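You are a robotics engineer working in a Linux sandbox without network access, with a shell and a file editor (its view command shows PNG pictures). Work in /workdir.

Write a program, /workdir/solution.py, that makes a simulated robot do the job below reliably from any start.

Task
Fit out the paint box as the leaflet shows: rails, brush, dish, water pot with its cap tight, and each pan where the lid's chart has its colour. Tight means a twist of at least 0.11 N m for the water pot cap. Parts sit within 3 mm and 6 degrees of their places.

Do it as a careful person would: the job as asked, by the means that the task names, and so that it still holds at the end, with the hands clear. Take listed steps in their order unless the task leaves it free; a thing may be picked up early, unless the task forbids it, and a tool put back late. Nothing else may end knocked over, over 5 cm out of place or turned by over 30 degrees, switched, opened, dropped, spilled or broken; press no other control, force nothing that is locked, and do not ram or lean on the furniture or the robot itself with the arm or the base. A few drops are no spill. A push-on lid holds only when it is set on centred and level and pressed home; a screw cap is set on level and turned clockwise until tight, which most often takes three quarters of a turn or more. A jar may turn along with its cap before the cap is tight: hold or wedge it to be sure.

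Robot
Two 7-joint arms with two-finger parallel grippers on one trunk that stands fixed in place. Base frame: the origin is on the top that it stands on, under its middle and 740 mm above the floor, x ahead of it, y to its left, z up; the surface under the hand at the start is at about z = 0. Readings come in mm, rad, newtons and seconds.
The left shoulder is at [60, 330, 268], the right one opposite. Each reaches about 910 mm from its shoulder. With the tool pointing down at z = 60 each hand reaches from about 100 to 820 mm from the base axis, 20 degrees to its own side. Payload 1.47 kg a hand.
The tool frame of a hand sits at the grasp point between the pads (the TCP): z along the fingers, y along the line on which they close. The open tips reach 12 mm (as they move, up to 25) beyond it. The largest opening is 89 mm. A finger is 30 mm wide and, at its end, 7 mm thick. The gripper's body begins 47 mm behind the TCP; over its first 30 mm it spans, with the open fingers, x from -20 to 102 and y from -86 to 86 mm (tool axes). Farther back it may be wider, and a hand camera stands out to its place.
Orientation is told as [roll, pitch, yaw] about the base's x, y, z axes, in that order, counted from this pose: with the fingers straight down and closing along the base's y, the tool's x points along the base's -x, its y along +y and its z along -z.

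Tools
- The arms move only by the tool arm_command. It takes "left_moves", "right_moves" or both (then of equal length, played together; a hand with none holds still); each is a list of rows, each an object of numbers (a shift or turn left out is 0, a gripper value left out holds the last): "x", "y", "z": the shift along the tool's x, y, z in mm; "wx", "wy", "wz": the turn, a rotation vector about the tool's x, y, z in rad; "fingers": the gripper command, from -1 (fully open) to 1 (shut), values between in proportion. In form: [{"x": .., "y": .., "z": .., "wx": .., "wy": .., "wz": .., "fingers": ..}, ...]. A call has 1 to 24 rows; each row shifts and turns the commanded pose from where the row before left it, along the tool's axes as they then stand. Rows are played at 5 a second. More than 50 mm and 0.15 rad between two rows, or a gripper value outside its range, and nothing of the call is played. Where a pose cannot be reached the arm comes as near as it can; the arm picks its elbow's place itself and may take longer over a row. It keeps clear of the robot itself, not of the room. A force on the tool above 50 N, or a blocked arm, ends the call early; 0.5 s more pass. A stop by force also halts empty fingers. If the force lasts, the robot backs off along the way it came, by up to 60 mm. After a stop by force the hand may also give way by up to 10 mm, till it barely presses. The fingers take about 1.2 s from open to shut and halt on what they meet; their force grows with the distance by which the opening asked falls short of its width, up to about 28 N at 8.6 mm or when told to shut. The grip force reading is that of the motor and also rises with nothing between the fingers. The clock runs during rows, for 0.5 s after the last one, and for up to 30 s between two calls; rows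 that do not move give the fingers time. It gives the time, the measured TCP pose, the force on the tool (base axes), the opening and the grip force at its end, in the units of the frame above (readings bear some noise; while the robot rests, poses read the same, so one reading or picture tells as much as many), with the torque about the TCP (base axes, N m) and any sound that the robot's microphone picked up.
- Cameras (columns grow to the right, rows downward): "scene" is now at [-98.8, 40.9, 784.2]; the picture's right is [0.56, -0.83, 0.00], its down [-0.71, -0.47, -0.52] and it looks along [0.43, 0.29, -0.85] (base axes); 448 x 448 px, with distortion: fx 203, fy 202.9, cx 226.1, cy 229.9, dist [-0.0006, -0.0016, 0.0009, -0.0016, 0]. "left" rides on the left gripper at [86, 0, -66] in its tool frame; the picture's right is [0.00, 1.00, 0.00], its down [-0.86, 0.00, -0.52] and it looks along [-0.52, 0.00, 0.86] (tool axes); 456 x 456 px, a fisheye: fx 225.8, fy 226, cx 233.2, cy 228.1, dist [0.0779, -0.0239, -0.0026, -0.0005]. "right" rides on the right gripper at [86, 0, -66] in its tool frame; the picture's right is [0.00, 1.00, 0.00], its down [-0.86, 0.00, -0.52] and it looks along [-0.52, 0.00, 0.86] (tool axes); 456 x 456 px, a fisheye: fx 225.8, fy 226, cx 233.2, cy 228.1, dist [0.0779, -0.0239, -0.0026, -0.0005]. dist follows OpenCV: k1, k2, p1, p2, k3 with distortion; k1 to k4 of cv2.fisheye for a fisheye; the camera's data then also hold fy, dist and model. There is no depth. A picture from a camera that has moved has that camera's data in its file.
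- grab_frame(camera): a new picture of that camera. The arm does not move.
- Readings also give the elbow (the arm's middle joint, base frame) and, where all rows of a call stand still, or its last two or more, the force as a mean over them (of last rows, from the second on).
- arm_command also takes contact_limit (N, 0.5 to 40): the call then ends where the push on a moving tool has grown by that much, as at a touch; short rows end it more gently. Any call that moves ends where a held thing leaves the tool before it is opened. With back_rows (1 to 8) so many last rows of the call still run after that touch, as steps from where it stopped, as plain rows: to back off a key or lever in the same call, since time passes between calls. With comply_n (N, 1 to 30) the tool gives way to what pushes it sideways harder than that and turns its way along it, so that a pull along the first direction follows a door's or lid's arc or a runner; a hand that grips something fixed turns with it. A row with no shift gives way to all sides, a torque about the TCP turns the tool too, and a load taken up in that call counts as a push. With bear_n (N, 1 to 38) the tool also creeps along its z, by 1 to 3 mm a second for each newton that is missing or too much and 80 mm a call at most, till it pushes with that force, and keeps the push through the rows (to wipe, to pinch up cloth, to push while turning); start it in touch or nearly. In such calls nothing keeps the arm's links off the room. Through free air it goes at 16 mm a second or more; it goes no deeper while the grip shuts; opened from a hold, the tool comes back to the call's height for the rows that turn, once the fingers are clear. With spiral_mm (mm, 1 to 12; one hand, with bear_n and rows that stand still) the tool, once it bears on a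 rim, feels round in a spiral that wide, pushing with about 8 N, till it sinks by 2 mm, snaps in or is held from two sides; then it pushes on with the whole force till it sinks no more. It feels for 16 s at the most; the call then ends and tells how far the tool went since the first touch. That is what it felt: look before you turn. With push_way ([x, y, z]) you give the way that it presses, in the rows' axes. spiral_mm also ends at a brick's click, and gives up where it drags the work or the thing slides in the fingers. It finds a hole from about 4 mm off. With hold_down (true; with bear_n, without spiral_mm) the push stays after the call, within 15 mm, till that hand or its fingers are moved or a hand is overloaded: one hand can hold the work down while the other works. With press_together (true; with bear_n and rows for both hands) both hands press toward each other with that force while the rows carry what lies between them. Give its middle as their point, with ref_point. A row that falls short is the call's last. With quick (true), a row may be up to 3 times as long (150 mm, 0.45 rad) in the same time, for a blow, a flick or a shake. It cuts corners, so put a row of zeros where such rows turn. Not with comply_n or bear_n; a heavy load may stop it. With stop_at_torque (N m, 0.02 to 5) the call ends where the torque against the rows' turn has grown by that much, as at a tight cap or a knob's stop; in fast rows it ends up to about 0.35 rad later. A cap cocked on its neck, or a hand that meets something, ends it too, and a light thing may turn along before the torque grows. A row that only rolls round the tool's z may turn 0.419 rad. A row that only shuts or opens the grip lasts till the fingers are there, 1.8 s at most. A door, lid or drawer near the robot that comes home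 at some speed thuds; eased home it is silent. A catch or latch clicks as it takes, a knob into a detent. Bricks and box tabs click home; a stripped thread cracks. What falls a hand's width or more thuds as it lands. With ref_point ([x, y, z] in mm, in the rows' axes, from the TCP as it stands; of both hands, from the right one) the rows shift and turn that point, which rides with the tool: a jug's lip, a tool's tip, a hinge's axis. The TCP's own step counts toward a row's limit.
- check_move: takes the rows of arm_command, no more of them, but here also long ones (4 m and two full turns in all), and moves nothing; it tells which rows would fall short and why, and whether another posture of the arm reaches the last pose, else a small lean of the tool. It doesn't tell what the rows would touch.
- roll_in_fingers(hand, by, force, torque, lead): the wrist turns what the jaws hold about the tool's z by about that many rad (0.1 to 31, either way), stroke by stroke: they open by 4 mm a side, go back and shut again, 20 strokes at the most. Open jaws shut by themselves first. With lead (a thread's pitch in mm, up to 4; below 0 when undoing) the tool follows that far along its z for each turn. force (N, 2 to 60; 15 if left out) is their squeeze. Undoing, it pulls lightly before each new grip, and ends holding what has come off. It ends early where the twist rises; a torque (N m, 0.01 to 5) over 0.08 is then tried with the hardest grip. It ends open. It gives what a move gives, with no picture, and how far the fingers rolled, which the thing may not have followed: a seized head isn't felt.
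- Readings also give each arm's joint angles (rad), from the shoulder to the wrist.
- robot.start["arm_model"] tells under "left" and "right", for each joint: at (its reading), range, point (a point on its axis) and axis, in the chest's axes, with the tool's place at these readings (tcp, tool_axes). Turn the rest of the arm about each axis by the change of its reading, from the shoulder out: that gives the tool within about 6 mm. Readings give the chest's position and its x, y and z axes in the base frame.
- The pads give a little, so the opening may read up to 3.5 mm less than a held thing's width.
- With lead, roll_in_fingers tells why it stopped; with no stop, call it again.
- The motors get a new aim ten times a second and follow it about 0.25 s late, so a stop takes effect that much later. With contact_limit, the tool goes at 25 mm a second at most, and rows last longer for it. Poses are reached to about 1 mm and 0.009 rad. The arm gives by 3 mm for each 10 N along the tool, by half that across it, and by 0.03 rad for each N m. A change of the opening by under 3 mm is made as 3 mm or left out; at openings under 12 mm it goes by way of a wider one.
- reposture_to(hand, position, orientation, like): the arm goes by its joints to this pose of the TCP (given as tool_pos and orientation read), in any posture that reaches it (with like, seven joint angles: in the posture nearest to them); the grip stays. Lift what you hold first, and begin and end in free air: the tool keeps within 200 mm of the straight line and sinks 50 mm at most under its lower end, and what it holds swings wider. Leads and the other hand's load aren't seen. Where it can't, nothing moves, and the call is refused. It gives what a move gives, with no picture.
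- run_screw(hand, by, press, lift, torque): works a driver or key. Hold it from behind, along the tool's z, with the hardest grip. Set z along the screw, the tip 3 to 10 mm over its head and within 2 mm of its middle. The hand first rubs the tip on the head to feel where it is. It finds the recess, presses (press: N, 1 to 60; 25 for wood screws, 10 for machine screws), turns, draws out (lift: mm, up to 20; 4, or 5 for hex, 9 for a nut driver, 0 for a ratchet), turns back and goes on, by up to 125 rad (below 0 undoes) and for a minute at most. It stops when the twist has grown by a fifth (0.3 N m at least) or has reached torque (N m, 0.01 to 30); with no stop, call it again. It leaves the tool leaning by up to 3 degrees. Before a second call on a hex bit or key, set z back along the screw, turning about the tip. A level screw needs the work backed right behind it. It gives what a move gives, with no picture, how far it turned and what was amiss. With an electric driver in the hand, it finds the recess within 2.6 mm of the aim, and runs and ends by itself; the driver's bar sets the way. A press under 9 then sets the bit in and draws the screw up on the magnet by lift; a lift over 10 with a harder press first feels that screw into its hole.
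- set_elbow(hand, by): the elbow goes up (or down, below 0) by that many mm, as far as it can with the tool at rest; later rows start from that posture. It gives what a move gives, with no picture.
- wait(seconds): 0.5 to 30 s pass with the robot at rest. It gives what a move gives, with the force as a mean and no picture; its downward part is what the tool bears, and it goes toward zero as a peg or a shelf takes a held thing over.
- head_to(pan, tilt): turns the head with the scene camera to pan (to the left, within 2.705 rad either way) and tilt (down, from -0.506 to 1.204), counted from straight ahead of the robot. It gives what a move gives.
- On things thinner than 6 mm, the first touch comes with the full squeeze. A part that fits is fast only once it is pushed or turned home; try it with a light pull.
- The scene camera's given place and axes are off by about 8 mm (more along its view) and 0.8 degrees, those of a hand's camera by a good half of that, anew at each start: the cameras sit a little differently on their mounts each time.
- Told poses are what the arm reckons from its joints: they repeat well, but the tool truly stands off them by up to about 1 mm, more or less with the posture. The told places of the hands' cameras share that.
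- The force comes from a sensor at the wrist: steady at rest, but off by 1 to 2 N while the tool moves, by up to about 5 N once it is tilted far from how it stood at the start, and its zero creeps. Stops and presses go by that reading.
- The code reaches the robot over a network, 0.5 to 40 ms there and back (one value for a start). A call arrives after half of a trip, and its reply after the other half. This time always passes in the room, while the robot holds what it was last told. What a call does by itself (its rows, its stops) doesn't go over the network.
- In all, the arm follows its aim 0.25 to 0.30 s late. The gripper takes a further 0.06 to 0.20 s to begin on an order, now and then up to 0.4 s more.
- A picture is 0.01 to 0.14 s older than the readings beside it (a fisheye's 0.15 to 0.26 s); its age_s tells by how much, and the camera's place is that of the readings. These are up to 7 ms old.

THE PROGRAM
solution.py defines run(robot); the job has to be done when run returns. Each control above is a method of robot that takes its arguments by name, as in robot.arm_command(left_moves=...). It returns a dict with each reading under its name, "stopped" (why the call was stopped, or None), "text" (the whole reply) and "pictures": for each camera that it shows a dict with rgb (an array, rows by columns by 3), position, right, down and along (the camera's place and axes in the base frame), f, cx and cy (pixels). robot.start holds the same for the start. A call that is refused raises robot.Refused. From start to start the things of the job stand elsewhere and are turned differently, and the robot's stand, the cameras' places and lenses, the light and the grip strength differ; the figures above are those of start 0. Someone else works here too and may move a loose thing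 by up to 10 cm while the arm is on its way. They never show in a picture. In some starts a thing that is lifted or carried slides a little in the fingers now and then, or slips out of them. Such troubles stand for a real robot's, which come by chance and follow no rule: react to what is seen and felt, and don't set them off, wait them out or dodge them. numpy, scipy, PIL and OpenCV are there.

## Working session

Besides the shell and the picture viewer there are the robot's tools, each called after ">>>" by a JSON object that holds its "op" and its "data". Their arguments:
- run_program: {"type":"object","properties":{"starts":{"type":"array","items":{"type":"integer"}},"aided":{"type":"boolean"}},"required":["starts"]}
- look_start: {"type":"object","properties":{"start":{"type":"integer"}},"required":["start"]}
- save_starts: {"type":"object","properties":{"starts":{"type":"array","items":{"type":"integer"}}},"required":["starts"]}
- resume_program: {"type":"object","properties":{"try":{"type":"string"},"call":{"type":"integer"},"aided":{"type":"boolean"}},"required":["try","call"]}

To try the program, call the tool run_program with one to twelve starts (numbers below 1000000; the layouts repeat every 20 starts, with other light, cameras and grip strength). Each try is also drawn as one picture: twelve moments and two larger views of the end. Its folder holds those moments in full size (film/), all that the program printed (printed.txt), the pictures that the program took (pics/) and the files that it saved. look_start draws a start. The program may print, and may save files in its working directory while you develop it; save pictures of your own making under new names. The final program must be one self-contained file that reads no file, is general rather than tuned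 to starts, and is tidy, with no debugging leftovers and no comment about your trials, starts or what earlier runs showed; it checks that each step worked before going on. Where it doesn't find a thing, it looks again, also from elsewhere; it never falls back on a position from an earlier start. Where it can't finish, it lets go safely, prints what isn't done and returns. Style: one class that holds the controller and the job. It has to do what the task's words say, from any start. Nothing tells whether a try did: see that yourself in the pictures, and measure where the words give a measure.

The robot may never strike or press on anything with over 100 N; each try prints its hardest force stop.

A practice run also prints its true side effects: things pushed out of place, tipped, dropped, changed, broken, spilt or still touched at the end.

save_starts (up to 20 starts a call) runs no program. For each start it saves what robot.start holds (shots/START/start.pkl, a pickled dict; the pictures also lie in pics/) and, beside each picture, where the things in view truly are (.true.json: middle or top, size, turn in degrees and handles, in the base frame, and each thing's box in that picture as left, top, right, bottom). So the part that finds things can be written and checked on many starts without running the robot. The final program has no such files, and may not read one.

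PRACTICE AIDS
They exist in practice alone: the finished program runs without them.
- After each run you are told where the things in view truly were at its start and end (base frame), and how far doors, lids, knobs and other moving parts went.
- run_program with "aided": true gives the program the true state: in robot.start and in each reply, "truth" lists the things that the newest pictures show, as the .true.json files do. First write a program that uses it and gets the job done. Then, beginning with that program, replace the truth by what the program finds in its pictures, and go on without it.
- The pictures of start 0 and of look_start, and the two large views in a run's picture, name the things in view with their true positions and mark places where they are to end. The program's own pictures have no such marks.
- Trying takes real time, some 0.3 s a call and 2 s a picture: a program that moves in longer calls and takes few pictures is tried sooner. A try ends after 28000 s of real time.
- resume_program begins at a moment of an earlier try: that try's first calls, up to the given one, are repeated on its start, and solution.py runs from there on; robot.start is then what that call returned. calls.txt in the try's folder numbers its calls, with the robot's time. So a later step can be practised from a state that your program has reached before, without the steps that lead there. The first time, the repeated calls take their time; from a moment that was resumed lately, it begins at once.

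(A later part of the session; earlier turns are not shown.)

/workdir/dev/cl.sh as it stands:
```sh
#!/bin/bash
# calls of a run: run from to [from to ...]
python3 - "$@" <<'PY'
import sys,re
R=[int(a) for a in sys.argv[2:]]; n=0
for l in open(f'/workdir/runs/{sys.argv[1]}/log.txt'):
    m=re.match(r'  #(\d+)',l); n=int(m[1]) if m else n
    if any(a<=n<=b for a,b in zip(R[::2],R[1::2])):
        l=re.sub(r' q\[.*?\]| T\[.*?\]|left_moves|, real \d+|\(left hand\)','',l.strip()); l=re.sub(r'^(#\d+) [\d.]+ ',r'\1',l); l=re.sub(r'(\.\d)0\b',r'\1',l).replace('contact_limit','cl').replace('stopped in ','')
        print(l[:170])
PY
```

>>> {"op": "run_program", "data": {"starts": [47,50,51,52,53,54,55,56,57,58,59,60], "aided": true}}

```text
start 47: the program ran to its end; ended at 630 s after 447 calls; force stops 0; side effects: none; picture: runs/035_start47/film.png
truly, at the start (base frame, mm): pan rail middle [328.0, 630.0, 16.0], turned -90.0 degrees; pan rail middle [328.0, 150.0, 16.0], turned -90.0 degrees; yellow paint pan middle [255.0, 590.0, 15.0], turned -90.0 degrees; orange paint pan middle [190.0, 100.0, 15.0], turned -90.0 degrees; red paint pan middle [190.0, 620.0, 15.0], turned -90.0 degrees; pink paint pan middle [255.0, 130.0, 15.0], turned -90.0 degrees; purple paint pan middle [190.0, 220.0, 15.0], turned -90.0 degrees; blue paint pan middle [255.0, 650.0, 15.0], turned -90.0 degrees; teal paint pan middle [190.0, 160.0, 15.0], turned -90.0 degrees; green paint pan middle [190.0, 560.0, 15.0], turned -90.0 degrees; brown paint pan middle [255.0, 190.0, 15.0], turned -90.0 degrees; black paint pan middle [190.0, 680.0, 15.0], turned -90.0 degrees; red travel brush middle [400.0, 630.0, 23.0], turned -90.0 degrees; square mixing dish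 middle [405.0, 75.0, 17.0], turned -90.0 degrees; square water pot middle [405.0, 200.0, 24.0], turned -90.0 degrees; water pot cap middle [405.0, 140.0, 14.0], turned -90.0 degrees
truly, at the end (base frame, mm): pan rail middle [259.0, 425.0, 20.0], turned -90.0 degrees; pan rail middle [199.0, 425.0, 20.0], turned -90.0 degrees; yellow paint pan middle [259.0, 479.0, 29.0], turned -91.0 degrees; orange paint pan middle [259.0, 452.0, 29.0], turned -91.0 degrees; red paint pan middle [259.0, 425.0, 29.0], turned -90.0 degrees; pink paint pan middle [259.0, 398.0, 29.0], turned -90.0 degrees; purple paint pan middle [258.0, 371.0, 29.0], turned -90.0 degrees; blue paint pan middle [199.0, 479.0, 29.0], turned -91.0 degrees; teal paint pan middle [199.0, 452.0, 29.0], turned -90.0 degrees; green paint pan middle [199.0, 425.0, 29.0], turned -90.0 degrees; brown paint pan middle [198.0, 398.0, 29.0], turned -90.0 degrees; black paint pan middle [198.0, 371.0, 29.0], turned -90.0 degrees; red travel brush middle [229.0, 423.0, 33.0], turned -90.0 degrees; square mixing dish middle [199.0, 317.0, 21.0], turned -90.0 degrees; square water pot middle [257.0, 317.0, 28.0], turned -90.0 degrees; water pot cap middle [257.0, 317.0, 39.0], turned 90.0 degrees
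The paint box is fitted out and the cap is tight.

start 50: the program ran to its end; ended at 493 s after 372 calls; force stops 0; side effects: none; picture: runs/035_start50/film.png
truly, at the start (base frame, mm): pan rail middle [328.0, 630.0, 16.0], turned -90.0 degrees; pan rail middle [328.0, 150.0, 16.0], turned -90.0 degrees; yellow paint pan middle [255.0, 590.0, 15.0], turned -90.0 degrees; orange paint pan middle [190.0, 100.0, 15.0], turned -90.0 degrees; red paint pan middle [190.0, 620.0, 15.0], turned -90.0 degrees; pink paint pan middle [255.0, 130.0, 15.0], turned -90.0 degrees; purple paint pan middle [190.0, 220.0, 15.0], turned -90.0 degrees; blue paint pan middle [255.0, 650.0, 15.0], turned -90.0 degrees; teal paint pan middle [190.0, 160.0, 15.0], turned -90.0 degrees; green paint pan middle [190.0, 560.0, 15.0], turned -90.0 degrees; brown paint pan middle [255.0, 190.0, 15.0], turned -90.0 degrees; black paint pan middle [190.0, 680.0, 15.0], turned -90.0 degrees; red travel brush middle [400.0, 630.0, 23.0], turned -90.0 degrees; square mixing dish middle [405.0, 75.0, 17.0], turned -90.0 degrees; square water pot middle [405.0, 200.0, 24.0], turned -90.0 degrees; water pot cap middle [405.0, 140.0, 14.0], turned -90.0 degrees
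truly, at the end (base frame, mm): pan rail middle [259.0, 425.0, 20.0], turned -90.0 degrees; pan rail middle [198.0, 425.0, 20.0], turned -90.0 degrees; yellow paint pan middle [259.0, 479.0, 29.0], turned -90.0 degrees; orange paint pan middle [259.0, 452.0, 29.0], turned -90.0 degrees; red paint pan middle [259.0, 425.0, 29.0], turned -90.0 degrees; pink paint pan middle [259.0, 398.0, 29.0], turned -90.0 degrees; purple paint pan middle [258.0, 371.0, 29.0], turned -90.0 degrees; blue paint pan middle [199.0, 479.0, 29.0], turned -90.0 degrees; teal paint pan middle [199.0, 452.0, 29.0], turned -91.0 degrees; green paint pan middle [199.0, 425.0, 29.0], turned -90.0 degrees; brown paint pan middle [198.0, 398.0, 29.0], turned -91.0 degrees; black paint pan middle [198.0, 371.0, 29.0], turned -90.0 degrees; red travel brush middle [229.0, 425.0, 33.0], turned -90.0 degrees; square mixing dish middle [198.0, 316.0, 21.0], turned -91.0 degrees; square water pot middle [257.0, 316.0, 28.0], turned -89.0 degrees; water pot cap middle [257.0, 316.0, 39.0], turned 91.0 degrees
truly, parts that move: paint box lid turns from 0 (shut) to 180 (open) degrees: 180 at the start, 180 to 180 on the way, 180 at the end
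The paint box is fitted out and the cap is tight.

start 51: the program ran to its end; ended at 598 s after 409 calls; force stops 0; side effects: none; picture: runs/035_start51/film.png
truly, at the start (base frame, mm): pan rail middle [328.0, 630.0, 16.0], turned -90.0 degrees; pan rail middle [328.0, 150.0, 16.0], turned -90.0 degrees; yellow paint pan middle [255.0, 590.0, 15.0], turned -90.0 degrees; orange paint pan middle [190.0, 100.0, 15.0], turned -90.0 degrees; red paint pan middle [190.0, 620.0, 15.0], turned -90.0 degrees; pink paint pan middle [255.0, 130.0, 15.0], turned -90.0 degrees; purple paint pan middle [190.0, 220.0, 15.0], turned -90.0 degrees; blue paint pan middle [255.0, 650.0, 15.0], turned -90.0 degrees; teal paint pan middle [190.0, 160.0, 15.0], turned -90.0 degrees; green paint pan middle [190.0, 560.0, 15.0], turned -90.0 degrees; brown paint pan middle [255.0, 190.0, 15.0], turned -90.0 degrees; black paint pan middle [190.0, 680.0, 15.0], turned -90.0 degrees; red travel brush middle [400.0, 630.0, 23.0], turned -90.0 degrees; square mixing dish middle [405.0, 75.0, 17.0], turned -90.0 degrees; square water pot middle [405.0, 200.0, 24.0], turned -90.0 degrees; water pot cap middle [405.0, 140.0, 14.0], turned -90.0 degrees
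truly, at the end (base frame, mm): pan rail middle [259.0, 425.0, 20.0], turned -90.0 degrees; pan rail middle [198.0, 425.0, 20.0], turned -90.0 degrees; yellow paint pan middle [259.0, 479.0, 29.0], turned -90.0 degrees; orange paint pan middle [259.0, 452.0, 29.0], turned -90.0 degrees; red paint pan middle [259.0, 425.0, 29.0], turned -90.0 degrees; pink paint pan middle [259.0, 398.0, 29.0], turned -90.0 degrees; purple paint pan middle [259.0, 371.0, 29.0], turned -90.0 degrees; blue paint pan middle [199.0, 479.0, 29.0], turned -90.0 degrees; teal paint pan middle [198.0, 452.0, 29.0], turned -90.0 degrees; green paint pan middle [198.0, 425.0, 29.0], turned -90.0 degrees; brown paint pan middle [198.0, 398.0, 29.0], turned -90.0 degrees; black paint pan middle [198.0, 371.0, 29.0], turned -90.0 degrees; red travel brush middle [229.0, 424.0, 33.0], turned -91.0 degrees; square mixing dish middle [199.0, 316.0, 21.0], turned -90.0 degrees; square water pot middle [257.0, 316.0, 28.0], turned -89.0 degrees; water pot cap middle [257.0, 316.0, 39.0], turned 90.0 degrees
truly, parts that move: paint box lid turns from 0 (shut) to 180 (open) degrees: 180 at the start, 180 to 180 on the way, 180 at the end
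The paint box is fitted out and the cap is tight.

start 52: the program ran to its end; ended at 506 s after 370 calls; force stops 0; side effects: none; picture: runs/035_start52/film.png
truly, at the start (base frame, mm): pan rail middle [328.0, 630.0, 16.0], turned -90.0 degrees; pan rail middle [328.0, 150.0, 16.0], turned -90.0 degrees; yellow paint pan middle [255.0, 590.0, 15.0], turned -90.0 degrees; orange paint pan middle [190.0, 100.0, 15.0], turned -90.0 degrees; red paint pan middle [190.0, 620.0, 15.0], turned -90.0 degrees; pink paint pan middle [255.0, 130.0, 15.0], turned -90.0 degrees; purple paint pan middle [190.0, 220.0, 15.0], turned -90.0 degrees; blue paint pan middle [255.0, 650.0, 15.0], turned -90.0 degrees; teal paint pan middle [190.0, 160.0, 15.0], turned -90.0 degrees; green paint pan middle [190.0, 560.0, 15.0], turned -90.0 degrees; brown paint pan middle [255.0, 190.0, 15.0], turned -90.0 degrees; black paint pan middle [190.0, 680.0, 15.0], turned -90.0 degrees; red travel brush middle [400.0, 630.0, 23.0], turned -90.0 degrees; square mixing dish middle [405.0, 75.0, 17.0], turned -90.0 degrees; square water pot middle [405.0, 200.0, 24.0], turned -90.0 degrees; water pot cap middle [405.0, 140.0, 14.0], turned -90.0 degrees
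truly, at the end (base frame, mm): pan rail middle [259.0, 424.0, 20.0], turned -90.0 degrees; pan rail middle [198.0, 425.0, 20.0], turned -90.0 degrees; yellow paint pan middle [259.0, 478.0, 29.0], turned -90.0 degrees; orange paint pan middle [259.0, 451.0, 29.0], turned -90.0 degrees; red paint pan middle [259.0, 424.0, 29.0], turned -90.0 degrees; pink paint pan middle [259.0, 398.0, 29.0], turned -90.0 degrees; purple paint pan middle [259.0, 370.0, 29.0], turned -90.0 degrees; blue paint pan middle [199.0, 479.0, 29.0], turned -90.0 degrees; teal paint pan middle [198.0, 452.0, 29.0], turned -90.0 degrees; green paint pan middle [198.0, 425.0, 29.0], turned -90.0 degrees; brown paint pan middle [198.0, 398.0, 29.0], turned -90.0 degrees; black paint pan middle [198.0, 371.0, 29.0], turned -90.0 degrees; red travel brush middle [229.0, 424.0, 33.0], turned -90.0 degrees; square mixing dish middle [199.0, 317.0, 21.0], turned -90.0 degrees; square water pot middle [257.0, 316.0, 28.0], turned -89.0 degrees; water pot cap middle [257.0, 316.0, 39.0], turned 90.0 degrees
The paint box is fitted out and the cap is tight.

start 53: the program ran to its end; ended at 728 s after 471 calls; force stops 0; side effects: none; picture: runs/035_start53/film.png
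truly, at the start (base frame, mm): pan rail middle [328.0, 630.0, 16.0], turned -90.0 degrees; pan rail middle [328.0, 150.0, 16.0], turned -90.0 degrees; yellow paint pan middle [255.0, 590.0, 15.0], turned -90.0 degrees; orange paint pan middle [190.0, 100.0, 15.0], turned -90.0 degrees; red paint pan middle [190.0, 620.0, 15.0], turned -90.0 degrees; pink paint pan middle [255.0, 130.0, 15.0], turned -90.0 degrees; purple paint pan middle [190.0, 220.0, 15.0], turned -90.0 degrees; blue paint pan middle [255.0, 650.0, 15.0], turned -90.0 degrees; teal paint pan middle [190.0, 160.0, 15.0], turned -90.0 degrees; green paint pan middle [190.0, 560.0, 15.0], turned -90.0 degrees; brown paint pan middle [255.0, 190.0, 15.0], turned -90.0 degrees; black paint pan middle [190.0, 680.0, 15.0], turned -90.0 degrees; red travel brush middle [400.0, 630.0, 23.0], turned -90.0 degrees; square mixing dish middle [405.0, 75.0, 17.0], turned -90.0 degrees; square water pot middle [405.0, 200.0, 24.0], turned -90.0 degrees; water pot cap middle [405.0, 140.0, 14.0], turned -90.0 degrees
truly, at the end (base frame, mm): pan rail middle [259.0, 425.0, 20.0], turned -90.0 degrees; pan rail middle [199.0, 425.0, 20.0], turned -90.0 degrees; yellow paint pan middle [259.0, 479.0, 29.0], turned -90.0 degrees; orange paint pan middle [259.0, 452.0, 29.0], turned -90.0 degrees; red paint pan middle [259.0, 425.0, 29.0], turned -90.0 degrees; pink paint pan middle [259.0, 398.0, 29.0], turned -90.0 degrees; purple paint pan middle [259.0, 371.0, 29.0], turned -90.0 degrees; blue paint pan middle [199.0, 479.0, 29.0], turned -90.0 degrees; teal paint pan middle [198.0, 452.0, 29.0], turned 90.0 degrees; green paint pan middle [199.0, 425.0, 29.0], turned -90.0 degrees; brown paint pan middle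 [198.0, 398.0, 29.0], turned -90.0 degrees; black paint pan middle [198.0, 371.0, 29.0], turned -90.0 degrees; red travel brush middle [229.0, 425.0, 33.0], turned -91.0 degrees; square mixing dish middle [200.0, 317.0, 21.0], turned -90.0 degrees; square water pot middle [258.0, 317.0, 28.0], turned -90.0 degrees; water pot cap middle [258.0, 317.0, 39.0], turned 89.0 degrees
The paint box is fitted out and the cap is tight.

start 54: the program ran to its end; ended at 525 s after 383 calls; force stops 0; side effects: none; picture: runs/035_start54/film.png
truly, at the start (base frame, mm): pan rail middle [328.0, 630.0, 16.0], turned -90.0 degrees; pan rail middle [328.0, 150.0, 16.0], turned -90.0 degrees; yellow paint pan middle [255.0, 590.0, 15.0], turned -90.0 degrees; orange paint pan middle [190.0, 100.0, 15.0], turned -90.0 degrees; red paint pan middle [190.0, 620.0, 15.0], turned -90.0 degrees; pink paint pan middle [255.0, 130.0, 15.0], turned -90.0 degrees; purple paint pan middle [190.0, 220.0, 15.0], turned -90.0 degrees; blue paint pan middle [255.0, 650.0, 15.0], turned -90.0 degrees; teal paint pan middle [190.0, 160.0, 15.0], turned -90.0 degrees; green paint pan middle [190.0, 560.0, 15.0], turned -90.0 degrees; brown paint pan middle [255.0, 190.0, 15.0], turned -90.0 degrees; black paint pan middle [190.0, 680.0, 15.0], turned -90.0 degrees; red travel brush middle [400.0, 630.0, 23.0], turned -90.0 degrees; square mixing dish middle [405.0, 75.0, 17.0], turned -90.0 degrees; square water pot middle [405.0, 200.0, 24.0], turned -90.0 degrees; water pot cap middle [405.0, 140.0, 14.0], turned -90.0 degrees
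truly, at the end (base frame, mm): pan rail middle [259.0, 425.0, 20.0], turned -90.0 degrees; pan rail middle [199.0, 425.0, 20.0], turned -90.0 degrees; yellow paint pan middle [259.0, 479.0, 29.0], turned -90.0 degrees; orange paint pan middle [259.0, 452.0, 29.0], turned -91.0 degrees; red paint pan middle [259.0, 425.0, 29.0], turned -90.0 degrees; pink paint pan middle [259.0, 398.0, 29.0], turned -90.0 degrees; purple paint pan middle [259.0, 371.0, 29.0], turned -90.0 degrees; blue paint pan middle [199.0, 479.0, 29.0], turned -90.0 degrees; teal paint pan middle [199.0, 452.0, 29.0], turned -90.0 degrees; green paint pan middle [199.0, 425.0, 29.0], turned -90.0 degrees; brown paint pan middle [199.0, 398.0, 29.0], turned -90.0 degrees; black paint pan middle [199.0, 371.0, 29.0], turned -90.0 degrees; red travel brush middle [229.0, 424.0, 33.0], turned -90.0 degrees; square mixing dish middle [200.0, 317.0, 21.0], turned -90.0 degrees; square water pot middle [257.0, 316.0, 28.0], turned -89.0 degrees; water pot cap middle [257.0, 316.0, 39.0], turned 92.0 degrees
truly, parts that move: paint box lid turns from 0 (shut) to 180 (open) degrees: 180 at the start, 180 to 180 on the way, 180 at the end
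The paint box is fitted out and the cap is tight.

start 55: the program ran to its end; ended at 749 s after 503 calls; force stops 0; side effects: none; picture: runs/035_start55/film.png
truly, at the start (base frame, mm): pan rail middle [328.0, 630.0, 16.0], turned -90.0 degrees; pan rail middle [328.0, 150.0, 16.0], turned -90.0 degrees; yellow paint pan middle [255.0, 590.0, 15.0], turned -90.0 degrees; orange paint pan middle [190.0, 100.0, 15.0], turned -90.0 degrees; red paint pan middle [190.0, 620.0, 15.0], turned -90.0 degrees; pink paint pan middle [255.0, 130.0, 15.0], turned -90.0 degrees; purple paint pan middle [190.0, 220.0, 15.0], turned -90.0 degrees; blue paint pan middle [255.0, 650.0, 15.0], turned -90.0 degrees; teal paint pan middle [190.0, 160.0, 15.0], turned -90.0 degrees; green paint pan middle [190.0, 560.0, 15.0], turned -90.0 degrees; brown paint pan middle [255.0, 190.0, 15.0], turned -90.0 degrees; black paint pan middle [190.0, 680.0, 15.0], turned -90.0 degrees; red travel brush middle [400.0, 630.0, 23.0], turned -90.0 degrees; square mixing dish middle [405.0, 75.0, 17.0], turned -90.0 degrees; square water pot middle [405.0, 200.0, 24.0], turned -90.0 degrees; water pot cap middle [405.0, 140.0, 14.0], turned -90.0 degrees
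truly, at the end (base frame, mm): pan rail middle [259.0, 424.0, 20.0], turned -90.0 degrees; pan rail middle [198.0, 425.0, 20.0], turned -90.0 degrees; yellow paint pan middle [259.0, 478.0, 29.0], turned -90.0 degrees; orange paint pan middle [259.0, 451.0, 29.0], turned -90.0 degrees; red paint pan middle [259.0, 424.0, 29.0], turned -90.0 degrees; pink paint pan middle [259.0, 397.0, 29.0], turned -90.0 degrees; purple paint pan middle [259.0, 370.0, 29.0], turned -90.0 degrees; blue paint pan middle [199.0, 479.0, 29.0], turned -90.0 degrees; teal paint pan middle [198.0, 452.0, 29.0], turned -90.0 degrees; green paint pan middle [198.0, 425.0, 29.0], turned -90.0 degrees; brown paint pan middle [198.0, 398.0, 29.0], turned -90.0 degrees; black paint pan middle [198.0, 371.0, 29.0], turned -90.0 degrees; red travel brush middle [229.0, 425.0, 33.0], turned -91.0 degrees; square mixing dish middle [199.0, 317.0, 21.0], turned -91.0 degrees; square water pot middle [257.0, 316.0, 28.0], turned -90.0 degrees; water pot cap middle [257.0, 316.0, 39.0], turned 90.0 degrees
truly, parts that move: paint box lid turns from 0 (shut) to 180 (open) degrees: 180 at the start, 180 to 180 on the way, 180 at the end
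The paint box is fitted out and the cap is tight.

start 56: the program ran to its end; ended at 725 s after 472 calls; force stops 0; side effects: none; picture: runs/035_start56/film.png
truly, at the start (base frame, mm): pan rail middle [328.0, 630.0, 16.0], turned -90.0 degrees; pan rail middle [328.0, 150.0, 16.0], turned -90.0 degrees; yellow paint pan middle [255.0, 590.0, 15.0], turned -90.0 degrees; orange paint pan middle [190.0, 100.0, 15.0], turned -90.0 degrees; red paint pan middle [190.0, 620.0, 15.0], turned -90.0 degrees; pink paint pan middle [255.0, 130.0, 15.0], turned -90.0 degrees; purple paint pan middle [190.0, 220.0, 15.0], turned -90.0 degrees; blue paint pan middle [255.0, 650.0, 15.0], turned -90.0 degrees; teal paint pan middle [190.0, 160.0, 15.0], turned -90.0 degrees; green paint pan middle [190.0, 560.0, 15.0], turned -90.0 degrees; brown paint pan middle [255.0, 190.0, 15.0], turned -90.0 degrees; black paint pan middle [190.0, 680.0, 15.0], turned -90.0 degrees; red travel brush middle [400.0, 630.0, 23.0], turned -90.0 degrees; square mixing dish middle [405.0, 75.0, 17.0], turned -90.0 degrees; square water pot middle [405.0, 200.0, 24.0], turned -90.0 degrees; water pot cap middle [405.0, 140.0, 14.0], turned -90.0 degrees
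truly, at the end (base frame, mm): pan rail middle [259.0, 425.0, 20.0], turned -90.0 degrees; pan rail middle [199.0, 425.0, 20.0], turned -90.0 degrees; yellow paint pan middle [259.0, 479.0, 29.0], turned -90.0 degrees; orange paint pan middle [259.0, 452.0, 29.0], turned -90.0 degrees; red paint pan middle [259.0, 425.0, 29.0], turned -90.0 degrees; pink paint pan middle [259.0, 398.0, 29.0], turned -90.0 degrees; purple paint pan middle [258.0, 371.0, 29.0], turned -90.0 degrees; blue paint pan middle [199.0, 479.0, 29.0], turned -90.0 degrees; teal paint pan middle [198.0, 452.0, 29.0], turned -90.0 degrees; green paint pan middle [199.0, 425.0, 29.0], turned -90.0 degrees; brown paint pan middle [198.0, 398.0, 29.0], turned -90.0 degrees; black paint pan middle [199.0, 371.0, 29.0], turned -90.0 degrees; red travel brush middle [229.0, 425.0, 33.0], turned -90.0 degrees; square mixing dish middle [199.0, 317.0, 21.0], turned -90.0 degrees; square water pot middle [258.0, 317.0, 28.0], turned -89.0 degrees; water pot cap middle [258.0, 317.0, 39.0], turned 91.0 degrees
truly, parts that move: paint box lid turns from 0 (shut) to 180 (open) degrees: 180 at the start, 180 to 180 on the way, 180 at the end
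The paint box is fitted out and the cap is tight.

start 57: the program ran to its end; ended at 507 s after 381 calls; force stops 0; side effects: none; picture: runs/035_start57/film.png
truly, at the start (base frame, mm): pan rail middle [328.0, 630.0, 16.0], turned -90.0 degrees; pan rail middle [328.0, 150.0, 16.0], turned -90.0 degrees; yellow paint pan middle [255.0, 590.0, 15.0], turned -90.0 degrees; orange paint pan middle [190.0, 100.0, 15.0], turned -90.0 degrees; red paint pan middle [190.0, 620.0, 15.0], turned -90.0 degrees; pink paint pan middle [255.0, 130.0, 15.0], turned -90.0 degrees; purple paint pan middle [190.0, 220.0, 15.0], turned -90.0 degrees; blue paint pan middle [255.0, 650.0, 15.0], turned -90.0 degrees; teal paint pan middle [190.0, 160.0, 15.0], turned -90.0 degrees; green paint pan middle [190.0, 560.0, 15.0], turned -90.0 degrees; brown paint pan middle [255.0, 190.0, 15.0], turned -90.0 degrees; black paint pan middle [190.0, 680.0, 15.0], turned -90.0 degrees; red travel brush middle [400.0, 630.0, 23.0], turned -90.0 degrees; square mixing dish middle [405.0, 75.0, 17.0], turned -90.0 degrees; square water pot middle [405.0, 200.0, 24.0], turned -90.0 degrees; water pot cap middle [405.0, 140.0, 14.0], turned -90.0 degrees
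truly, at the end (base frame, mm): pan rail middle [259.0, 425.0, 20.0], turned -90.0 degrees; pan rail middle [199.0, 425.0, 20.0], turned -90.0 degrees; yellow paint pan middle [259.0, 479.0, 29.0], turned -90.0 degrees; orange paint pan middle [259.0, 452.0, 29.0], turned -91.0 degrees; red paint pan middle [259.0, 425.0, 29.0], turned -90.0 degrees; pink paint pan middle [259.0, 398.0, 29.0], turned -90.0 degrees; purple paint pan middle [259.0, 371.0, 29.0], turned -90.0 degrees; blue paint pan middle [199.0, 479.0, 29.0], turned -90.0 degrees; teal paint pan middle [198.0, 452.0, 29.0], turned -91.0 degrees; green paint pan middle [199.0, 425.0, 29.0], turned -90.0 degrees; brown paint pan middle [198.0, 398.0, 29.0], turned -91.0 degrees; black paint pan middle [198.0, 371.0, 29.0], turned -90.0 degrees; red travel brush middle [228.0, 425.0, 33.0], turned -91.0 degrees; square mixing dish middle [199.0, 317.0, 21.0], turned -90.0 degrees; square water pot middle [257.0, 316.0, 28.0], turned -89.0 degrees; water pot cap middle [257.0, 316.0, 39.0], turned 91.0 degrees
truly, parts that move: paint box lid turns from 0 (shut) to 180 (open) degrees: 180 at the start, 180 to 180 on the way, 180 at the end
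The paint box is fitted out and the cap is tight.

start 58: the program ran to its end; ended at 515 s after 375 calls; force stops 0; side effects: none; picture: runs/035_start58/film.png
truly, at the start (base frame, mm): pan rail middle [328.0, 630.0, 16.0], turned -90.0 degrees; pan rail middle [328.0, 150.0, 16.0], turned -90.0 degrees; yellow paint pan middle [255.0, 590.0, 15.0], turned -90.0 degrees; orange paint pan middle [190.0, 100.0, 15.0], turned -90.0 degrees; red paint pan middle [190.0, 620.0, 15.0], turned -90.0 degrees; pink paint pan middle [255.0, 130.0, 15.0], turned -90.0 degrees; purple paint pan middle [190.0, 220.0, 15.0], turned -90.0 degrees; blue paint pan middle [255.0, 650.0, 15.0], turned -90.0 degrees; teal paint pan middle [190.0, 160.0, 15.0], turned -90.0 degrees; green paint pan middle [190.0, 560.0, 15.0], turned -90.0 degrees; brown paint pan middle [255.0, 190.0, 15.0], turned -90.0 degrees; black paint pan middle [190.0, 680.0, 15.0], turned -90.0 degrees; red travel brush middle [400.0, 630.0, 23.0], turned -90.0 degrees; square mixing dish middle [405.0, 75.0, 17.0], turned -90.0 degrees; square water pot middle [405.0, 200.0, 24.0], turned -90.0 degrees; water pot cap middle [405.0, 140.0, 14.0], turned -90.0 degrees
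truly, at the end (base frame, mm): pan rail middle [259.0, 425.0, 20.0], turned -90.0 degrees; pan rail middle [199.0, 425.0, 20.0], turned -90.0 degrees; yellow paint pan middle [259.0, 479.0, 29.0], turned -91.0 degrees; orange paint pan middle [259.0, 451.0, 29.0], turned -90.0 degrees; red paint pan middle [259.0, 425.0, 29.0], turned -90.0 degrees; pink paint pan middle [259.0, 397.0, 29.0], turned -90.0 degrees; purple paint pan middle [259.0, 371.0, 29.0], turned -90.0 degrees; blue paint pan middle [199.0, 479.0, 29.0], turned -90.0 degrees; teal paint pan middle [199.0, 452.0, 29.0], turned -91.0 degrees; green paint pan middle [199.0, 424.0, 29.0], turned -90.0 degrees; brown paint pan middle [198.0, 397.0, 29.0], turned -90.0 degrees; black paint pan middle [199.0, 371.0, 29.0], turned -90.0 degrees; red travel brush middle [228.0, 424.0, 33.0], turned -90.0 degrees; square mixing dish middle [199.0, 317.0, 21.0], turned -90.0 degrees; square water pot middle [257.0, 316.0, 28.0], turned -89.0 degrees; water pot cap middle [257.0, 316.0, 39.0], turned 91.0 degrees
The paint box is fitted out and the cap is tight.

start 59: the program ran to its end; ended at 533 s after 380 calls; force stops 0; side effects: none; picture: runs/035_start59/film.png
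truly, at the start (base frame, mm): pan rail middle [328.0, 630.0, 16.0], turned -90.0 degrees; pan rail middle [328.0, 150.0, 16.0], turned -90.0 degrees; yellow paint pan middle [255.0, 590.0, 15.0], turned -90.0 degrees; orange paint pan middle [190.0, 100.0, 15.0], turned -90.0 degrees; red paint pan middle [190.0, 620.0, 15.0], turned -90.0 degrees; pink paint pan middle [255.0, 130.0, 15.0], turned -90.0 degrees; purple paint pan middle [190.0, 220.0, 15.0], turned -90.0 degrees; blue paint pan middle [255.0, 650.0, 15.0], turned -90.0 degrees; teal paint pan middle [190.0, 160.0, 15.0], turned -90.0 degrees; green paint pan middle [190.0, 560.0, 15.0], turned -90.0 degrees; brown paint pan middle [255.0, 190.0, 15.0], turned -90.0 degrees; black paint pan middle [190.0, 680.0, 15.0], turned -90.0 degrees; red travel brush middle [400.0, 630.0, 23.0], turned -90.0 degrees; square mixing dish middle [405.0, 75.0, 17.0], turned -90.0 degrees; square water pot middle [405.0, 200.0, 24.0], turned -90.0 degrees; water pot cap middle [405.0, 140.0, 14.0], turned -90.0 degrees
truly, at the end (base frame, mm): pan rail middle [259.0, 425.0, 20.0], turned -90.0 degrees; pan rail middle [198.0, 425.0, 20.0], turned -90.0 degrees; yellow paint pan middle [259.0, 479.0, 29.0], turned -90.0 degrees; orange paint pan middle [259.0, 451.0, 29.0], turned -90.0 degrees; red paint pan middle [259.0, 425.0, 29.0], turned -90.0 degrees; pink paint pan middle [259.0, 397.0, 29.0], turned -90.0 degrees; purple paint pan middle [258.0, 371.0, 29.0], turned -90.0 degrees; blue paint pan middle [199.0, 479.0, 29.0], turned -90.0 degrees; teal paint pan middle [198.0, 451.0, 29.0], turned -90.0 degrees; green paint pan middle [198.0, 425.0, 29.0], turned -90.0 degrees; brown paint pan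 middle [198.0, 398.0, 29.0], turned -90.0 degrees; black paint pan middle [198.0, 371.0, 29.0], turned -90.0 degrees; red travel brush middle [229.0, 424.0, 33.0], turned -90.0 degrees; square mixing dish middle [199.0, 316.0, 21.0], turned -90.0 degrees; square water pot middle [257.0, 316.0, 28.0], turned -89.0 degrees; water pot cap middle [257.0, 316.0, 39.0], turned 91.0 degrees
truly, parts that move: paint box lid turns from 0 (shut) to 180 (open) degrees: 180 at the start, 180 to 180 on the way, 180 at the end
The paint box is fitted out and the cap is tight.

start 60: the program ran to its end; ended at 526 s after 375 calls; force stops 0; side effects: none; picture: runs/035_start60/film.png
truly, at the start (base frame, mm): pan rail middle [328.0, 630.0, 16.0], turned -90.0 degrees; pan rail middle [328.0, 150.0, 16.0], turned -90.0 degrees; yellow paint pan middle [255.0, 590.0, 15.0], turned -90.0 degrees; orange paint pan middle [190.0, 100.0, 15.0], turned -90.0 degrees; red paint pan middle [190.0, 620.0, 15.0], turned -90.0 degrees; pink paint pan middle [255.0, 130.0, 15.0], turned -90.0 degrees; purple paint pan middle [190.0, 220.0, 15.0], turned -90.0 degrees; blue paint pan middle [255.0, 650.0, 15.0], turned -90.0 degrees; teal paint pan middle [190.0, 160.0, 15.0], turned -90.0 degrees; green paint pan middle [190.0, 560.0, 15.0], turned -90.0 degrees; brown paint pan middle [255.0, 190.0, 15.0], turned -90.0 degrees; black paint pan middle [190.0, 680.0, 15.0], turned -90.0 degrees; red travel brush middle [400.0, 630.0, 23.0], turned -90.0 degrees; square mixing dish middle [405.0, 75.0, 17.0], turned -90.0 degrees; square water pot middle [405.0, 200.0, 24.0], turned -90.0 degrees; water pot cap middle [405.0, 140.0, 14.0], turned -90.0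 degrees
truly, at the end (base frame, mm): pan rail middle [259.0, 425.0, 20.0], turned -90.0 degrees; pan rail middle [198.0, 425.0, 20.0], turned -90.0 degrees; yellow paint pan middle [259.0, 479.0, 29.0], turned -90.0 degrees; orange paint pan middle [259.0, 452.0, 29.0], turned -90.0 degrees; red paint pan middle [259.0, 425.0, 29.0], turned -89.0 degrees; pink paint pan middle [259.0, 398.0, 29.0], turned -90.0 degrees; purple paint pan middle [258.0, 371.0, 29.0], turned -90.0 degrees; blue paint pan middle [198.0, 479.0, 29.0], turned -90.0 degrees; teal paint pan middle [198.0, 452.0, 29.0], turned -90.0 degrees; green paint pan middle [199.0, 425.0, 29.0], turned -90.0 degrees; brown paint pan middle [198.0, 398.0, 29.0], turned -90.0 degrees; black paint pan middle [198.0, 371.0, 29.0], turned -90.0 degrees; red travel brush middle [229.0, 424.0, 33.0], turned -90.0 degrees; square mixing dish middle [200.0, 317.0, 21.0], turned -90.0 degrees; square water pot middle [257.0, 317.0, 28.0], turned -90.0 degrees; water pot cap middle [257.0, 317.0, 39.0], turned 90.0 degrees
The paint box is fitted out and the cap is tight.
```

```bash
cd /workdir/dev; ./ev.sh 035 | cut -c1-520; cat /tmp/base.txt | tr '\n' ';'; echo; grep -h "^felt" ../runs/035_*/log.txt | awk '{print $4}' | sort -n | awk '{a[NR]=$1} END{for(i=1;i<=NR-8;i+=16) printf "%s ",a[i]; for(i=NR-7;i<=NR;i++) printf "%s ",a[i]}'
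```

```text
## 035_start47 447 calls; F (11, 177) hover>0.72 held>0.17 felt<1.5 sits>0.12,<5.4 final(12)>0.52,<2.0
   #117 pan 2 backR: h0.82 g-0.5/0.71 {#128  stopped in row 5 (left hand): the held thing left the tool; the commanded } #128 LOST <255 196 52 90> #141 located 0.45 <259 239 9 -49 t1> h0.80 g-0.5/0.73 g-0.3/0.91 f(-0.0,0.3,0.6) s(0.0,0.7)0.63
   #202 pan 5 backR: h0.88 g-0.2/0.87 g0.2/0.45 #214 SLID #218 aside <327 630 43 90> <328 630 9 90> h0.88 g1.0/0.17 #229 MISSED #246 located 0.43 <295 551 8 90 t1> h0.82 g-0.9/0.94 g0.0/0.67 f(0.5,-0.5,-0.8) s(0.4,-0.2)0.74
   #371 dish: h0.79 g-0.2/0.44 BOX0.00 s(4.4,-0.4)0.12 s(4.4,3.1)0.26 s(-1.2,0.5)0.72 s(0.0,-0.9)0.89 s(0.9,-1.9)0.53 s(-0.4,-0.7)0.84 s(0.7,-0.9)0.78 s(1.0,1.8)nan s(0.2,-0.8)0.97 s(-0.2,-0.2)0.88 s(-0.3,-0.5)0.89 s(0.3,-0.6)0.86 s(-0.0,-0.4)0.71 g0.5/0.38 f(0.8,0.5,-0.2) BOX0.00 s(-0.7,0.5)0.79
   #416 cap: h0.91 g-1.2/0.65 g0.7/0.46 f(0.4,-0.3,0.2) screwed 9.37 True s(0.2,0.5)0.85 s(-1.5,0.3)1.00
## 035_start50 372 calls; F (10, 150) hover>0.71 held>0.53 felt<1.4 sits>0.24,<5.8 final(12)>0.63,<1.3
   #299 dish: h0.73 g-0.3/0.53 BOX0.00 s(4.5,-0.0)0.24 s(4.6,3.5)0.24 s(0.9,0.9)0.73 s(0.5,-0.3)0.91 s(0.7,-1.8)0.57 s(0.6,-0.3)0.85 s(1.5,-0.4)0.77 s(1.1,1.5)0.69 s(0.3,-0.2)0.94 s(0.5,0.1)0.93 s(0.5,-0.0)0.89 s(1.0,-0.0)0.70 s(0.8,-0.1)0.69 g0.1/0.65 f(1.2,0.3,0.8) BOX0.00 s(-1.0,0.8)0.75
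   #341 cap: h0.93 g-0.5/0.68 g-0.4/0.68 f(-0.4,-0.4,-0.7) screwed 9.54 True s(-0.3,0.6)0.85 s(-1.2,0.4)1.00
## 035_start51 409 calls; F (11, 330) hover>0.74 held>0.60 felt<1.9 sits>0.66,<1.1 final(12)>0.62,<2.1
   #31 backR: h0.07 #52 located 0.50 <363 581 7 -87> #57 salvage 1.18 <365 544 38 92 t8> <32 -0 -35 -180 t8> #67 aside <326 594 38 90 t9> <327 631 8 -89> h0.98 g0.1/0.92 g0.3/0.86 f(0.6,-0.4,-0.4) s(0.8,-0.4)0.94
   #378 cap: h0.91 g-0.3/0.77 g0.1/0.65 f(-0.1,0.1,0.7) screwed 9.35 True s(-0.3,0.2)0.97 s(-0.8,-0.8)1.00
## 035_start52 370 calls; F (9, 293) hover>0.74 held>0.56 felt<1.0 sits>0.21,<6.0 final(12)>0.31,<1.7
   #297 dish: h0.82 g-0.5/0.62 BOX0.00 s(4.7,-0.4)0.21 s(4.7,3.8)0.31 s(0.0,0.7)0.78 s(0.1,-0.7)0.83 s(0.5,0.1)0.70 s(-0.3,-0.9)0.90 s(0.9,-1.0)0.75 s(0.2,1.3)0.69 s(0.4,0.2)0.99 s(0.3,-0.0)0.99 s(0.3,0.2)0.89 s(0.3,0.6)0.61 s(1.4,0.2)0.67 g0.3/0.60 f(-0.4,0.2,0.1) BOX0.00 s(0.3,-0.3)0.68
   #339 cap: h0.91 g-0.3/0.71 g0.0/0.56 f(0.2,0.2,-0.6) screwed 9.35 True s(-0.6,0.7)0.95 s(-1.5,-0.1)1.00
## 035_start53 471 calls; F (9, 456) hover>0.72 held>0.37 felt<0.5 sits>0.24,<6.3 final(12)>0.61,<2.4
   #52 frontR: h0.87 g0.1/0.92 {#63  stopped in row 8 (left hand): the held thing left the tool; the commanded } #63 LOST <272 299 52 90> #76 located 0.53 <273 316 30 -90 t2> #79 salvage 0.56 <272 306 58 -90 t4> <-8 -0 -28 -0 t4> #90 aside <328 138 40 -89 t3> <327 149 12 -89 t2> h0.85 g-0.1/0.91 g-0.0/0.90 f(0.0,-0.7,-0.2) s(0.0,-0.4)0.95
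   #301 pan 4 frontR: h0.97 g-0.1/0.95 {#313  stopped in row 7 (left hand): the held thing left the tool; the commanded } #313 LOST <248 226 51 90> #326 located 0.41 <269 290 28 87 t88> #329 salvage 2.65 <265 304 56 -92 t10> <13 -0 -28 -180 t88> #341 aside <328 168 40 89 t60> <328 150 15 -82 t27> #356 located 0.46 <328 151 8 93> h0.92 g-0.4/0.62 g-0.1/0.78 f(-0.1,0.9,-0.6) s(-0.3,1.0)0.76
   #397 dish: h0.79 g-0.2/0.37 BOX0.00 s(4.5,0.3)0.24 s(4.5,4.4)0.29 s(0.6,1.6)0.73 s(0.1,-0.3)0.84 s(1.3,-1.2)0.62 s(0.1,-0.2)0.87 s(1.2,0.4)0.81 s(0.9,2.3)nan s(0.7,0.8)1.00 s(0.5,0.8)0.99 s(0.5,0.9)1.00 s(1.3,0.8)0.71 s(1.2,0.6)0.60 g-0.0/0.56 f(0.2,-0.2,0.3) BOX0.00 s(0.2,0.5)0.84
   #440 cap: h0.89 g-0.5/0.73 g0.9/0.60 f(0.5,0.3,-0.7) screwed 9.34 True s(-0.1,0.0)0.82 s(-1.3,0.3)1.00
## 035_start54 383 calls; F (11, 304) hover>0.78 held>0.50 felt<0.9 sits>0.46,<1.7 final(12)>0.51,<1.9
   #352 cap: h0.92 g-1.1/0.72 g-0.0/0.64 f(-0.2,0.2,0.0) screwed 9.39 True s(-1.1,0.5)0.68 s(-1.6,0.6)0.98
## 035_start55 503 calls; F (9, 448) hover>0.68 held>0.51 felt<1.7 sits>0.69,<1.4 final(12)>0.56,<1.9
   #200 pan 1 frontR: h0.99 g-0.1/0.94 {#210  stopped in row 5 (left hand): the held thing left the tool; the commanded } #210 MISSED #225 located 0.56 <191 682 9 -90 t2> h0.99 g-0.3/0.97 g0.1/0.97 f(-0.2,-0.9,-0.7) s(-0.1,-0.7)0.96
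   #247 pan 2 frontR: h0.90 g-0.6/0.77 {#259  stopped in row 8 (left hand): the held thing left the tool; the commanded } #259 LOST <255 339 51 90> #272 located 0.43 <246 346 28 81 t91> #275 salvage 1.45 <243 324 48 81 t21> <13 0 -25 0 t70> #285 aside <256 207 34 90 t60> <255 191 9 91 t10> h0.92 g-0.3/0.94 g0.2/0.95 f(0.2,-0.9,1.7) s(-0.3,-0.8)0.87
   #328 pan 4 frontR: h0.94 g-0.5/0.98 {#341  stopped in row 9 (left hand): the held thing left the tool; the commanded } #341 LOST <265 267 51 90> #354 located 0.46 <275 343 19 -91 t2> #361 dragged <275 343 50 -1> [-8.00 -13.86 0.00] <266 329 55 -1> #375 located 0.50 <269 333 18 89 t3> #378 salvage 2.48 <273 329 50 179 t12> <0 1 -31 -90 t14> #388 aside <331 149 40 180 t6> <327 147 9 90 t12> h0.93 g-0.1/0.94 g0.1/0.95 f(-0.1,0.5,-0.3) s(0.2,0.8)0.88
   #472 cap: h0.94 g-0.5/0.77 g0.5/0.63 f(0.1,0.1,-0.2) screwed 9.39 True s(-0.7,0.5)0.87 s(-1.2,0.0)1.00
## 035_start56 472 calls; F (9, 355) hover>0.77 held>0.54 felt<0.8 sits>0.56,<1.1 final(12)>0.56,<1.4
   #31 backR: h0.95 g-0.2/0.92 {#43  stopped in row 5 (left hand): the held thing left the tool; the commanded } #43 LOST <298 541 52 90> #56 located 0.50 <294 540 25 -95 t13> #59 salvage 0.42 <294 546 50 -95 t11> <0 0 -25 -0 t3> #70 aside <329 629 34 -90 t2> <329 630 9 -90 t1> h0.98 g0.2/0.94 g0.1/0.91 f(0.1,-0.2,0.1) s(0.3,-0.0)0.97
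   #92 frontR: h0.85 g-0.2/0.89 g-2.9/0.54 #104 SLID #108 aside <328 633 44 89> <328 630 11 89> h0.94 h0.96 g-0.0/0.91 g-8.4/0.59 #124 SLID {#126  stopped in row 5 (left hand): the held thing left the tool; the commanded } #126 LOST <247 495 51 90> #139 located 0.51 <243 510 27 -88 t15> #142 salvage 0.45 <244 532 48 -88 t17> <14 0 -26 -0 t2> #153 aside <327 645 35 -90> <328 630 9 -90 t1> h0.96 g0.0/0.90 g0.0/0.89 f(0.2,-0.1,0.3) s(-0.0,-0.2)0.93
   #441 cap: h0.89 g-0.5/0.77 g-0.0/0.72 f(-0.1,-0.1,-0.7) screwed 9.34 True s(-0.8,0.5)0.68 s(-1.0,0.3)1.00
## 035_start57 381 calls; F (11, 298) hover>0.71 held>0.48 felt<3.1 sits>0.65,<1.6 final(12)>0.58,<1.6
   #350 cap: h0.84 g0.0/0.62 g0.4/0.50 f(-0.2,0.4,-0.2) screwed 9.37 True s(-0.6,0.3)0.83 s(-1.6,0.4)1.00
## 035_start58 375 calls; F (10, 213) hover>0.68 held>0.42 felt<1.6 sits>0.60,<1.7 final(12)>0.45,<1.9
   #344 cap: h0.86 g0.0/0.59 g-0.2/0.48 f(-0.4,-0.0,-0.4) screwed 9.27 True s(-0.8,0.6)0.77 s(-1.7,0.4)0.88
## 035_start59 380 calls; F (11, 149) hover>0.69 held>0.58 felt<1.5 sits>0.61,<1.6 final(12)>0.70,<1.8
   #349 cap: h0.92 g0.3/0.74 g-0.3/0.66 f(0.0,-0.2,-0.6) screwed 9.35 True s(-0.3,0.9)0.84 s(-1.4,0.2)0.98
## 035_start60 375 calls; F (9, 340) hover>0.80 held>0.49 felt<1.4 sits>0.65,<1.7 final(12)>0.60,<1.6
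   #344 cap: h0.90 g-0.1/0.69 g0.2/0.54 f(-0.1,0.2,-0.6) screwed 9.48 True s(-0.1,0.1)0.79 s(-0.6,0.0)1.00
112;0 red 190,620,15 t0>4 e1 s0.46/0.08;1 orang 190,100,15 t0>4 e1 s0.45/0.17;2 yello 252,589,15 t0>2 e1 s0.43/0.26;3 black 199,449,33 t21>23 e1 s0.52/0.26;4 brown 258,190,15 t0>2 e1 s0.45/0.20;5 green 189,574,15 t0>5 e1 s0.44/0.00;6 teal 190,160,15 t0>8 e1 s0.43/0.05;7 blue 256,651,15 t0>6 e2 s0.51/0.00;8 dish 211,263,28 t32>33 e2 s0.54/0.25;9 water 406,187,24 t0>0 e1 s0.42/0.00;10 cap 404,139,14 t0>1 e1 s0.55/0.16;11 purpl 262,269,15 t0>1 e1 s0.50/0.15;12 rail6 285,527,31 t13>13 e1 s0.53/0.44;13 rail1 215,323,33 t6>6 e1 s0.54/0.43;14 brush 342,462,35 t9>8 e1 s0.29/0.20;15 pink 248,137,15 t0>0 e1 s0.47/0.10;16 red 188,513,15 t0>3 e1 s0.36/0.12;17 orang 311,261,15 t180>173 e1 s0.39/0.15;18 black 266,405,23 t13>10 e1 s0.52/0.22;19 green 223,532,15 t180>178 e1 s0.40/0.12;20 teal 264,351,25 t180>171 e1 s0.43/0.06;21 blue 228,410,25 t0>1 e0 s0.43/0.19;22 dish 373,171,17 t0>1 e1 s0.50/0.18;23 cap 409,122,14 t0>1 e1 s0.53/0.26;24 teal 190,162,24 t90>93 e1 s0.36/0.07;25 teal 190,169,15 t180>171 e3 s0.41/0.05;26 orang 254,649,19 t90>90 e1 s0.42/0.14;27 brush 255,650,19 t7>5 e1 s0.38/0.28;28 water 329,151,24 t0>0 e1 s0.47/0.00;29 rail1 272,297,36 t2>2 e1 s0.48/0.37;30 teal 280,139,15 t0>0 e1 s0.42/0.00;31 blue 255,649,15 t0>2 e1 s0.48/0.09;32 dish 197,311,27 t0>5 e1 s0.55/0.23;33 dish 197,292,27 t0>6 e4 s0.56/0.35;34 dish 198,300,24 t10>12 e1 s0.56/0.26;35 dish 199,282,24 t10>10 e2 s0.55/0.29;36 water 410,170,24 t0>4 e1 s0.30/0.10;37 water 247,663,24 t0>1 e0 s0.41/0.00;38 rail6 260,392,20 t0>3 e6 s0.37/0.33;39 rail6 260,389,23 t3>5 e3 s0.33/0.31;40 rail6 236,581,16 t0>2 e1 s0.32/0.26;41 dish 286,238,17 t0>5 e2 s0.50/0.26;42 dish 247,662,17 t0>1 e1 s0.56/0.39;43 water 213,271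,24 t0>1 e1 s0.41/0.11;44 cap 370,199,14 t0>3 e1 s0.57/0.16;45 rail6 152,474,20 t0>1 e10 s0.32/0.28;46 rail6 241,591,16 t0>2 e1 s0.43/0.30;47 rail6 239,556,26 t8>4 e2 s0.37/0.31;48 rail6 327,149,16 t0>0 e0 s0.53/0.41;49 rail6 229,435,31 t7>6 e1 s0.25/0.25;50 black 161,380,32 t2>16 e1 s0.48/0.27;51 brown 160,407,29 t0>2 e1 s0.41/0.15;52 teal 157,461,29 t0>3 e1 s0.41/0.17;53 teal 161,461,29 t0>8 e1 s0.45/0.00;54 blue 159,489,29 t0>4 e0 s0.51/0.20;55 dish 258,622,17 t0>0 e1 s0.54/0.36;56 dish 265,317,29 t16>18 e1 s0.53/0.24;57 rail6 366,688,16 t0>1 e1 s0.50/0.39;58 purpl 288,778,15 t0>2 e2 s0.51/0.13;59 pink 286,408,31 t47>48 e1 s0.51/0.15;60 red 172,389,29 t90>105 e4 s0.36/0.16;61 red 326,151,15 t0>6 e1 s0.46/0.00;
-1.2 -0.9 -0.8 -0.7 -0.6 -0.5 -0.3 -0.2 0.0 0.2 0.4 0.8 1.5 1.5 1.5 1.6 1.7 1.9 2.6 3.1 
```

```bash
cd /workdir/dev; for f in ../runs/035_*/log.txt; do awk -v f=$f '/^  #/{n=$1} /^=====/{nm=$2 $3 $6} /bear_n=4 contact_limit=5/{c++} /^felt/{ if (c>1 || $4>1.3) {split(f,a,"/"); printf "%s %s %s c%d z%s; ", substr(a[3],10),substr(nm,1,9),n,c,$4}; c=0}' $f; done; echo; n=$(awk '/^  #/{n=$1} /^felt/{if($4>3) print substr(n,2)}' ../runs/035_start57/log.txt); ./cl.sh 035_start57 $((n-7)) $((n+4))
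```

```text
47 pan4front #347 c1 z1.5; 50 pan4front #275 c0 z1.4; 51 pan2back #167 c1 z1.9; 53 pan2back #175 c4 z-0.7; 54 pan4front #284 c6 z0.6; 54 waterpot8 #348 c2 z-0.2; 55 backrail8 #48 c0 z1.5; 55 pan5back #196 c2 z-0.4; 55 pan2front #303 c0 z1.7; 57 frontrail #70 c1 z2.6; 57 dish<405. #324 c2 z3.1; 58 pan4front #276 c0 z1.6; 58 waterpot8 #340 c2 z0.1; 59 pan2front #237 c2 z1.5; 59 pan4front #284 c3 z-0.8; 60 pan2back #129 c0 z1.4; 60 waterpot8 #340 c2 z-0.1; 
#317 =4 [197.5 317.5 58.8] [0.0 0.0 3.14] F[0.3 0.1 -1.0] op50.2
#318 =7 cl=3 [198.6 317.4 53.3] [0.0 0.0 3.14] F[0.7 0.3 -0.3] op50.2 row 5 : touch
#319 =2 bear_n=4 [198.7 317.4 53.0] [0.0 0.0 3.14] F[0.5 -2.1 4.9] op50.2
#320 =13 bear_n=4 cl=5 [198.2 317.6 53.4] [0.01 -0.0 3.14] F[0.2 -0.8 0.4] op50.2 row 11 : touch
#321 =2 bear_n=4 [198.6 317.2 52.7] [0.0 0.0 3.14] F[0.3 -2.3 5.0] op50.2
#322 =13 bear_n=4 cl=5 [198.5 317.0 47.8] [0.0 -0.0 3.13] F[0.1 -0.4 0.0] op50.2 row 10 : touch
#323 =2 bear_n=4 [198.7 316.9 47.6] [0.0 0.0 3.13] F[-1.8 -0.2 6.5] op50.2
#324 =2 bear_n=7 [198.9 316.9 47.6] [0.0 0.0 3.13] F[-1.1 0.0 6.4] op50.2
felt (-1.2 0.8 3.1 | 0.1 0.1 -0.3)
#325 =1 [198.9 317.0 47.7] [0.0 -0.0 3.13] F[0.2 0.7 -0.5] op54.1
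#326 =5 [198.6 317.2 82.4] [0.0 -0.0 3.13] F[0.0 0.1 -0.9] op54.1
#327 =2 [198.6 317.1 82.3] [0.0 -0.0 3.13] F[0.0 0.3 -0.9] op54.1
#328 look [square mixing dish [-0.52 0.1 -61.3] [199.0 317.0 21.0] -90.0 0]
box <229.0 391.9 13.1 89.4> 0.01 1.0
sits (-0.8 0.6 0.0 | 0.0 0.0 0.2) 0.65 dish
===== water pot <404.6 199.4 9.0 -0.4> [0.3 0.5 0.7]
```

```bash
for i in $(seq 56); do pgrep -f "python3 -$" >/dev/null || break; sleep 10; done; tail -n +64 /tmp/base.txt | tr '\n' ';'
```

```text
62 orang 244,432,44 t90>92 e2 s0.44/0.13;
```

```bash
ps aux 2>/dev/null | grep python | head -3 | cut -c1-150; for i in $(seq 56); do [ $(wc -l < /tmp/base.txt) -ge 113 ] && break; sleep 10; done; tail -n +65 /tmp/base.txt | tr '\n' ';'
```

```text
agent     7811  0.0  0.0   4320  2680 ?        S    02:55   0:00 grep python
63 yello 276,493,35 t15>22 e1 s0.45/0.17;64 black 200,423,33 t0>2 e1 s0.49/0.28;65 dish 198,313,27 t10>11 e1 s0.56/0.28;66 water 258,326,31 t158>159 e2 s0.38/0.18;67 water 327,112,24 t180>171 e1 s0.39/0.00;68 water 328,152,29 t90>93 e1 s0.22/0.00;69 black 227,361,30 t161>174 e1 s0.41/0.28;70 black 407,140,24 t90>93 e1 s0.34/0.15;71 black 406,78,15 t0>0 e2 s0.48/0.10;72 brown 179,272,19 t90>89 e2 s0.36/0.13;73 brown 255,193,15 t0>1 e2 s0.48/0.20;74 green 238,335,25 t0>1 e1 s0.50/0.19;75 dish 328,150,34 t90>90 e1 s0.28/0.19;76 dish 327,147,17 t180>0 e2 s0.52/0.21;77 dish 307,245,17 t180>1 e2 s0.57/0.22;78 cap 330,178,14 t180>3 e2 s0.51/0.21;79 cap 329,133,14 t180>5 e1 s0.54/0.19;80 dish 188,308,27 t0>5 e1 s0.55/0.28;81 dish 192,311,27 t0>6 e1 s0.56/0.27;82 dish 184,310,27 t0>5 e1 s0.54/0.27;83 black 198,348,29 t37>34 e2 s0.49/0.29;84 cap 256,316,44 t0>2 e2 s0.49/0.27;85 dish 328,153,34 t90>91 e2 s0.28/0.19;86 dish 327,149,17 t180>0 e2 s0.49/0.20;87 dish 327,184,17 t0>1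 e1 s0.52/0.20;88 cap 325,153,24 t85>88 e10 s0.27/0.18;89 cap 327,163,14 t180>1 e2 s0.50/0.19;90 cap 327,133,14 t180>1 e1 s0.55/0.18;91 cap 328,138,14 t180>3 e1 s0.52/0.18;92 dish 189,310,27 t0>6 e1 s0.56/0.27;
```

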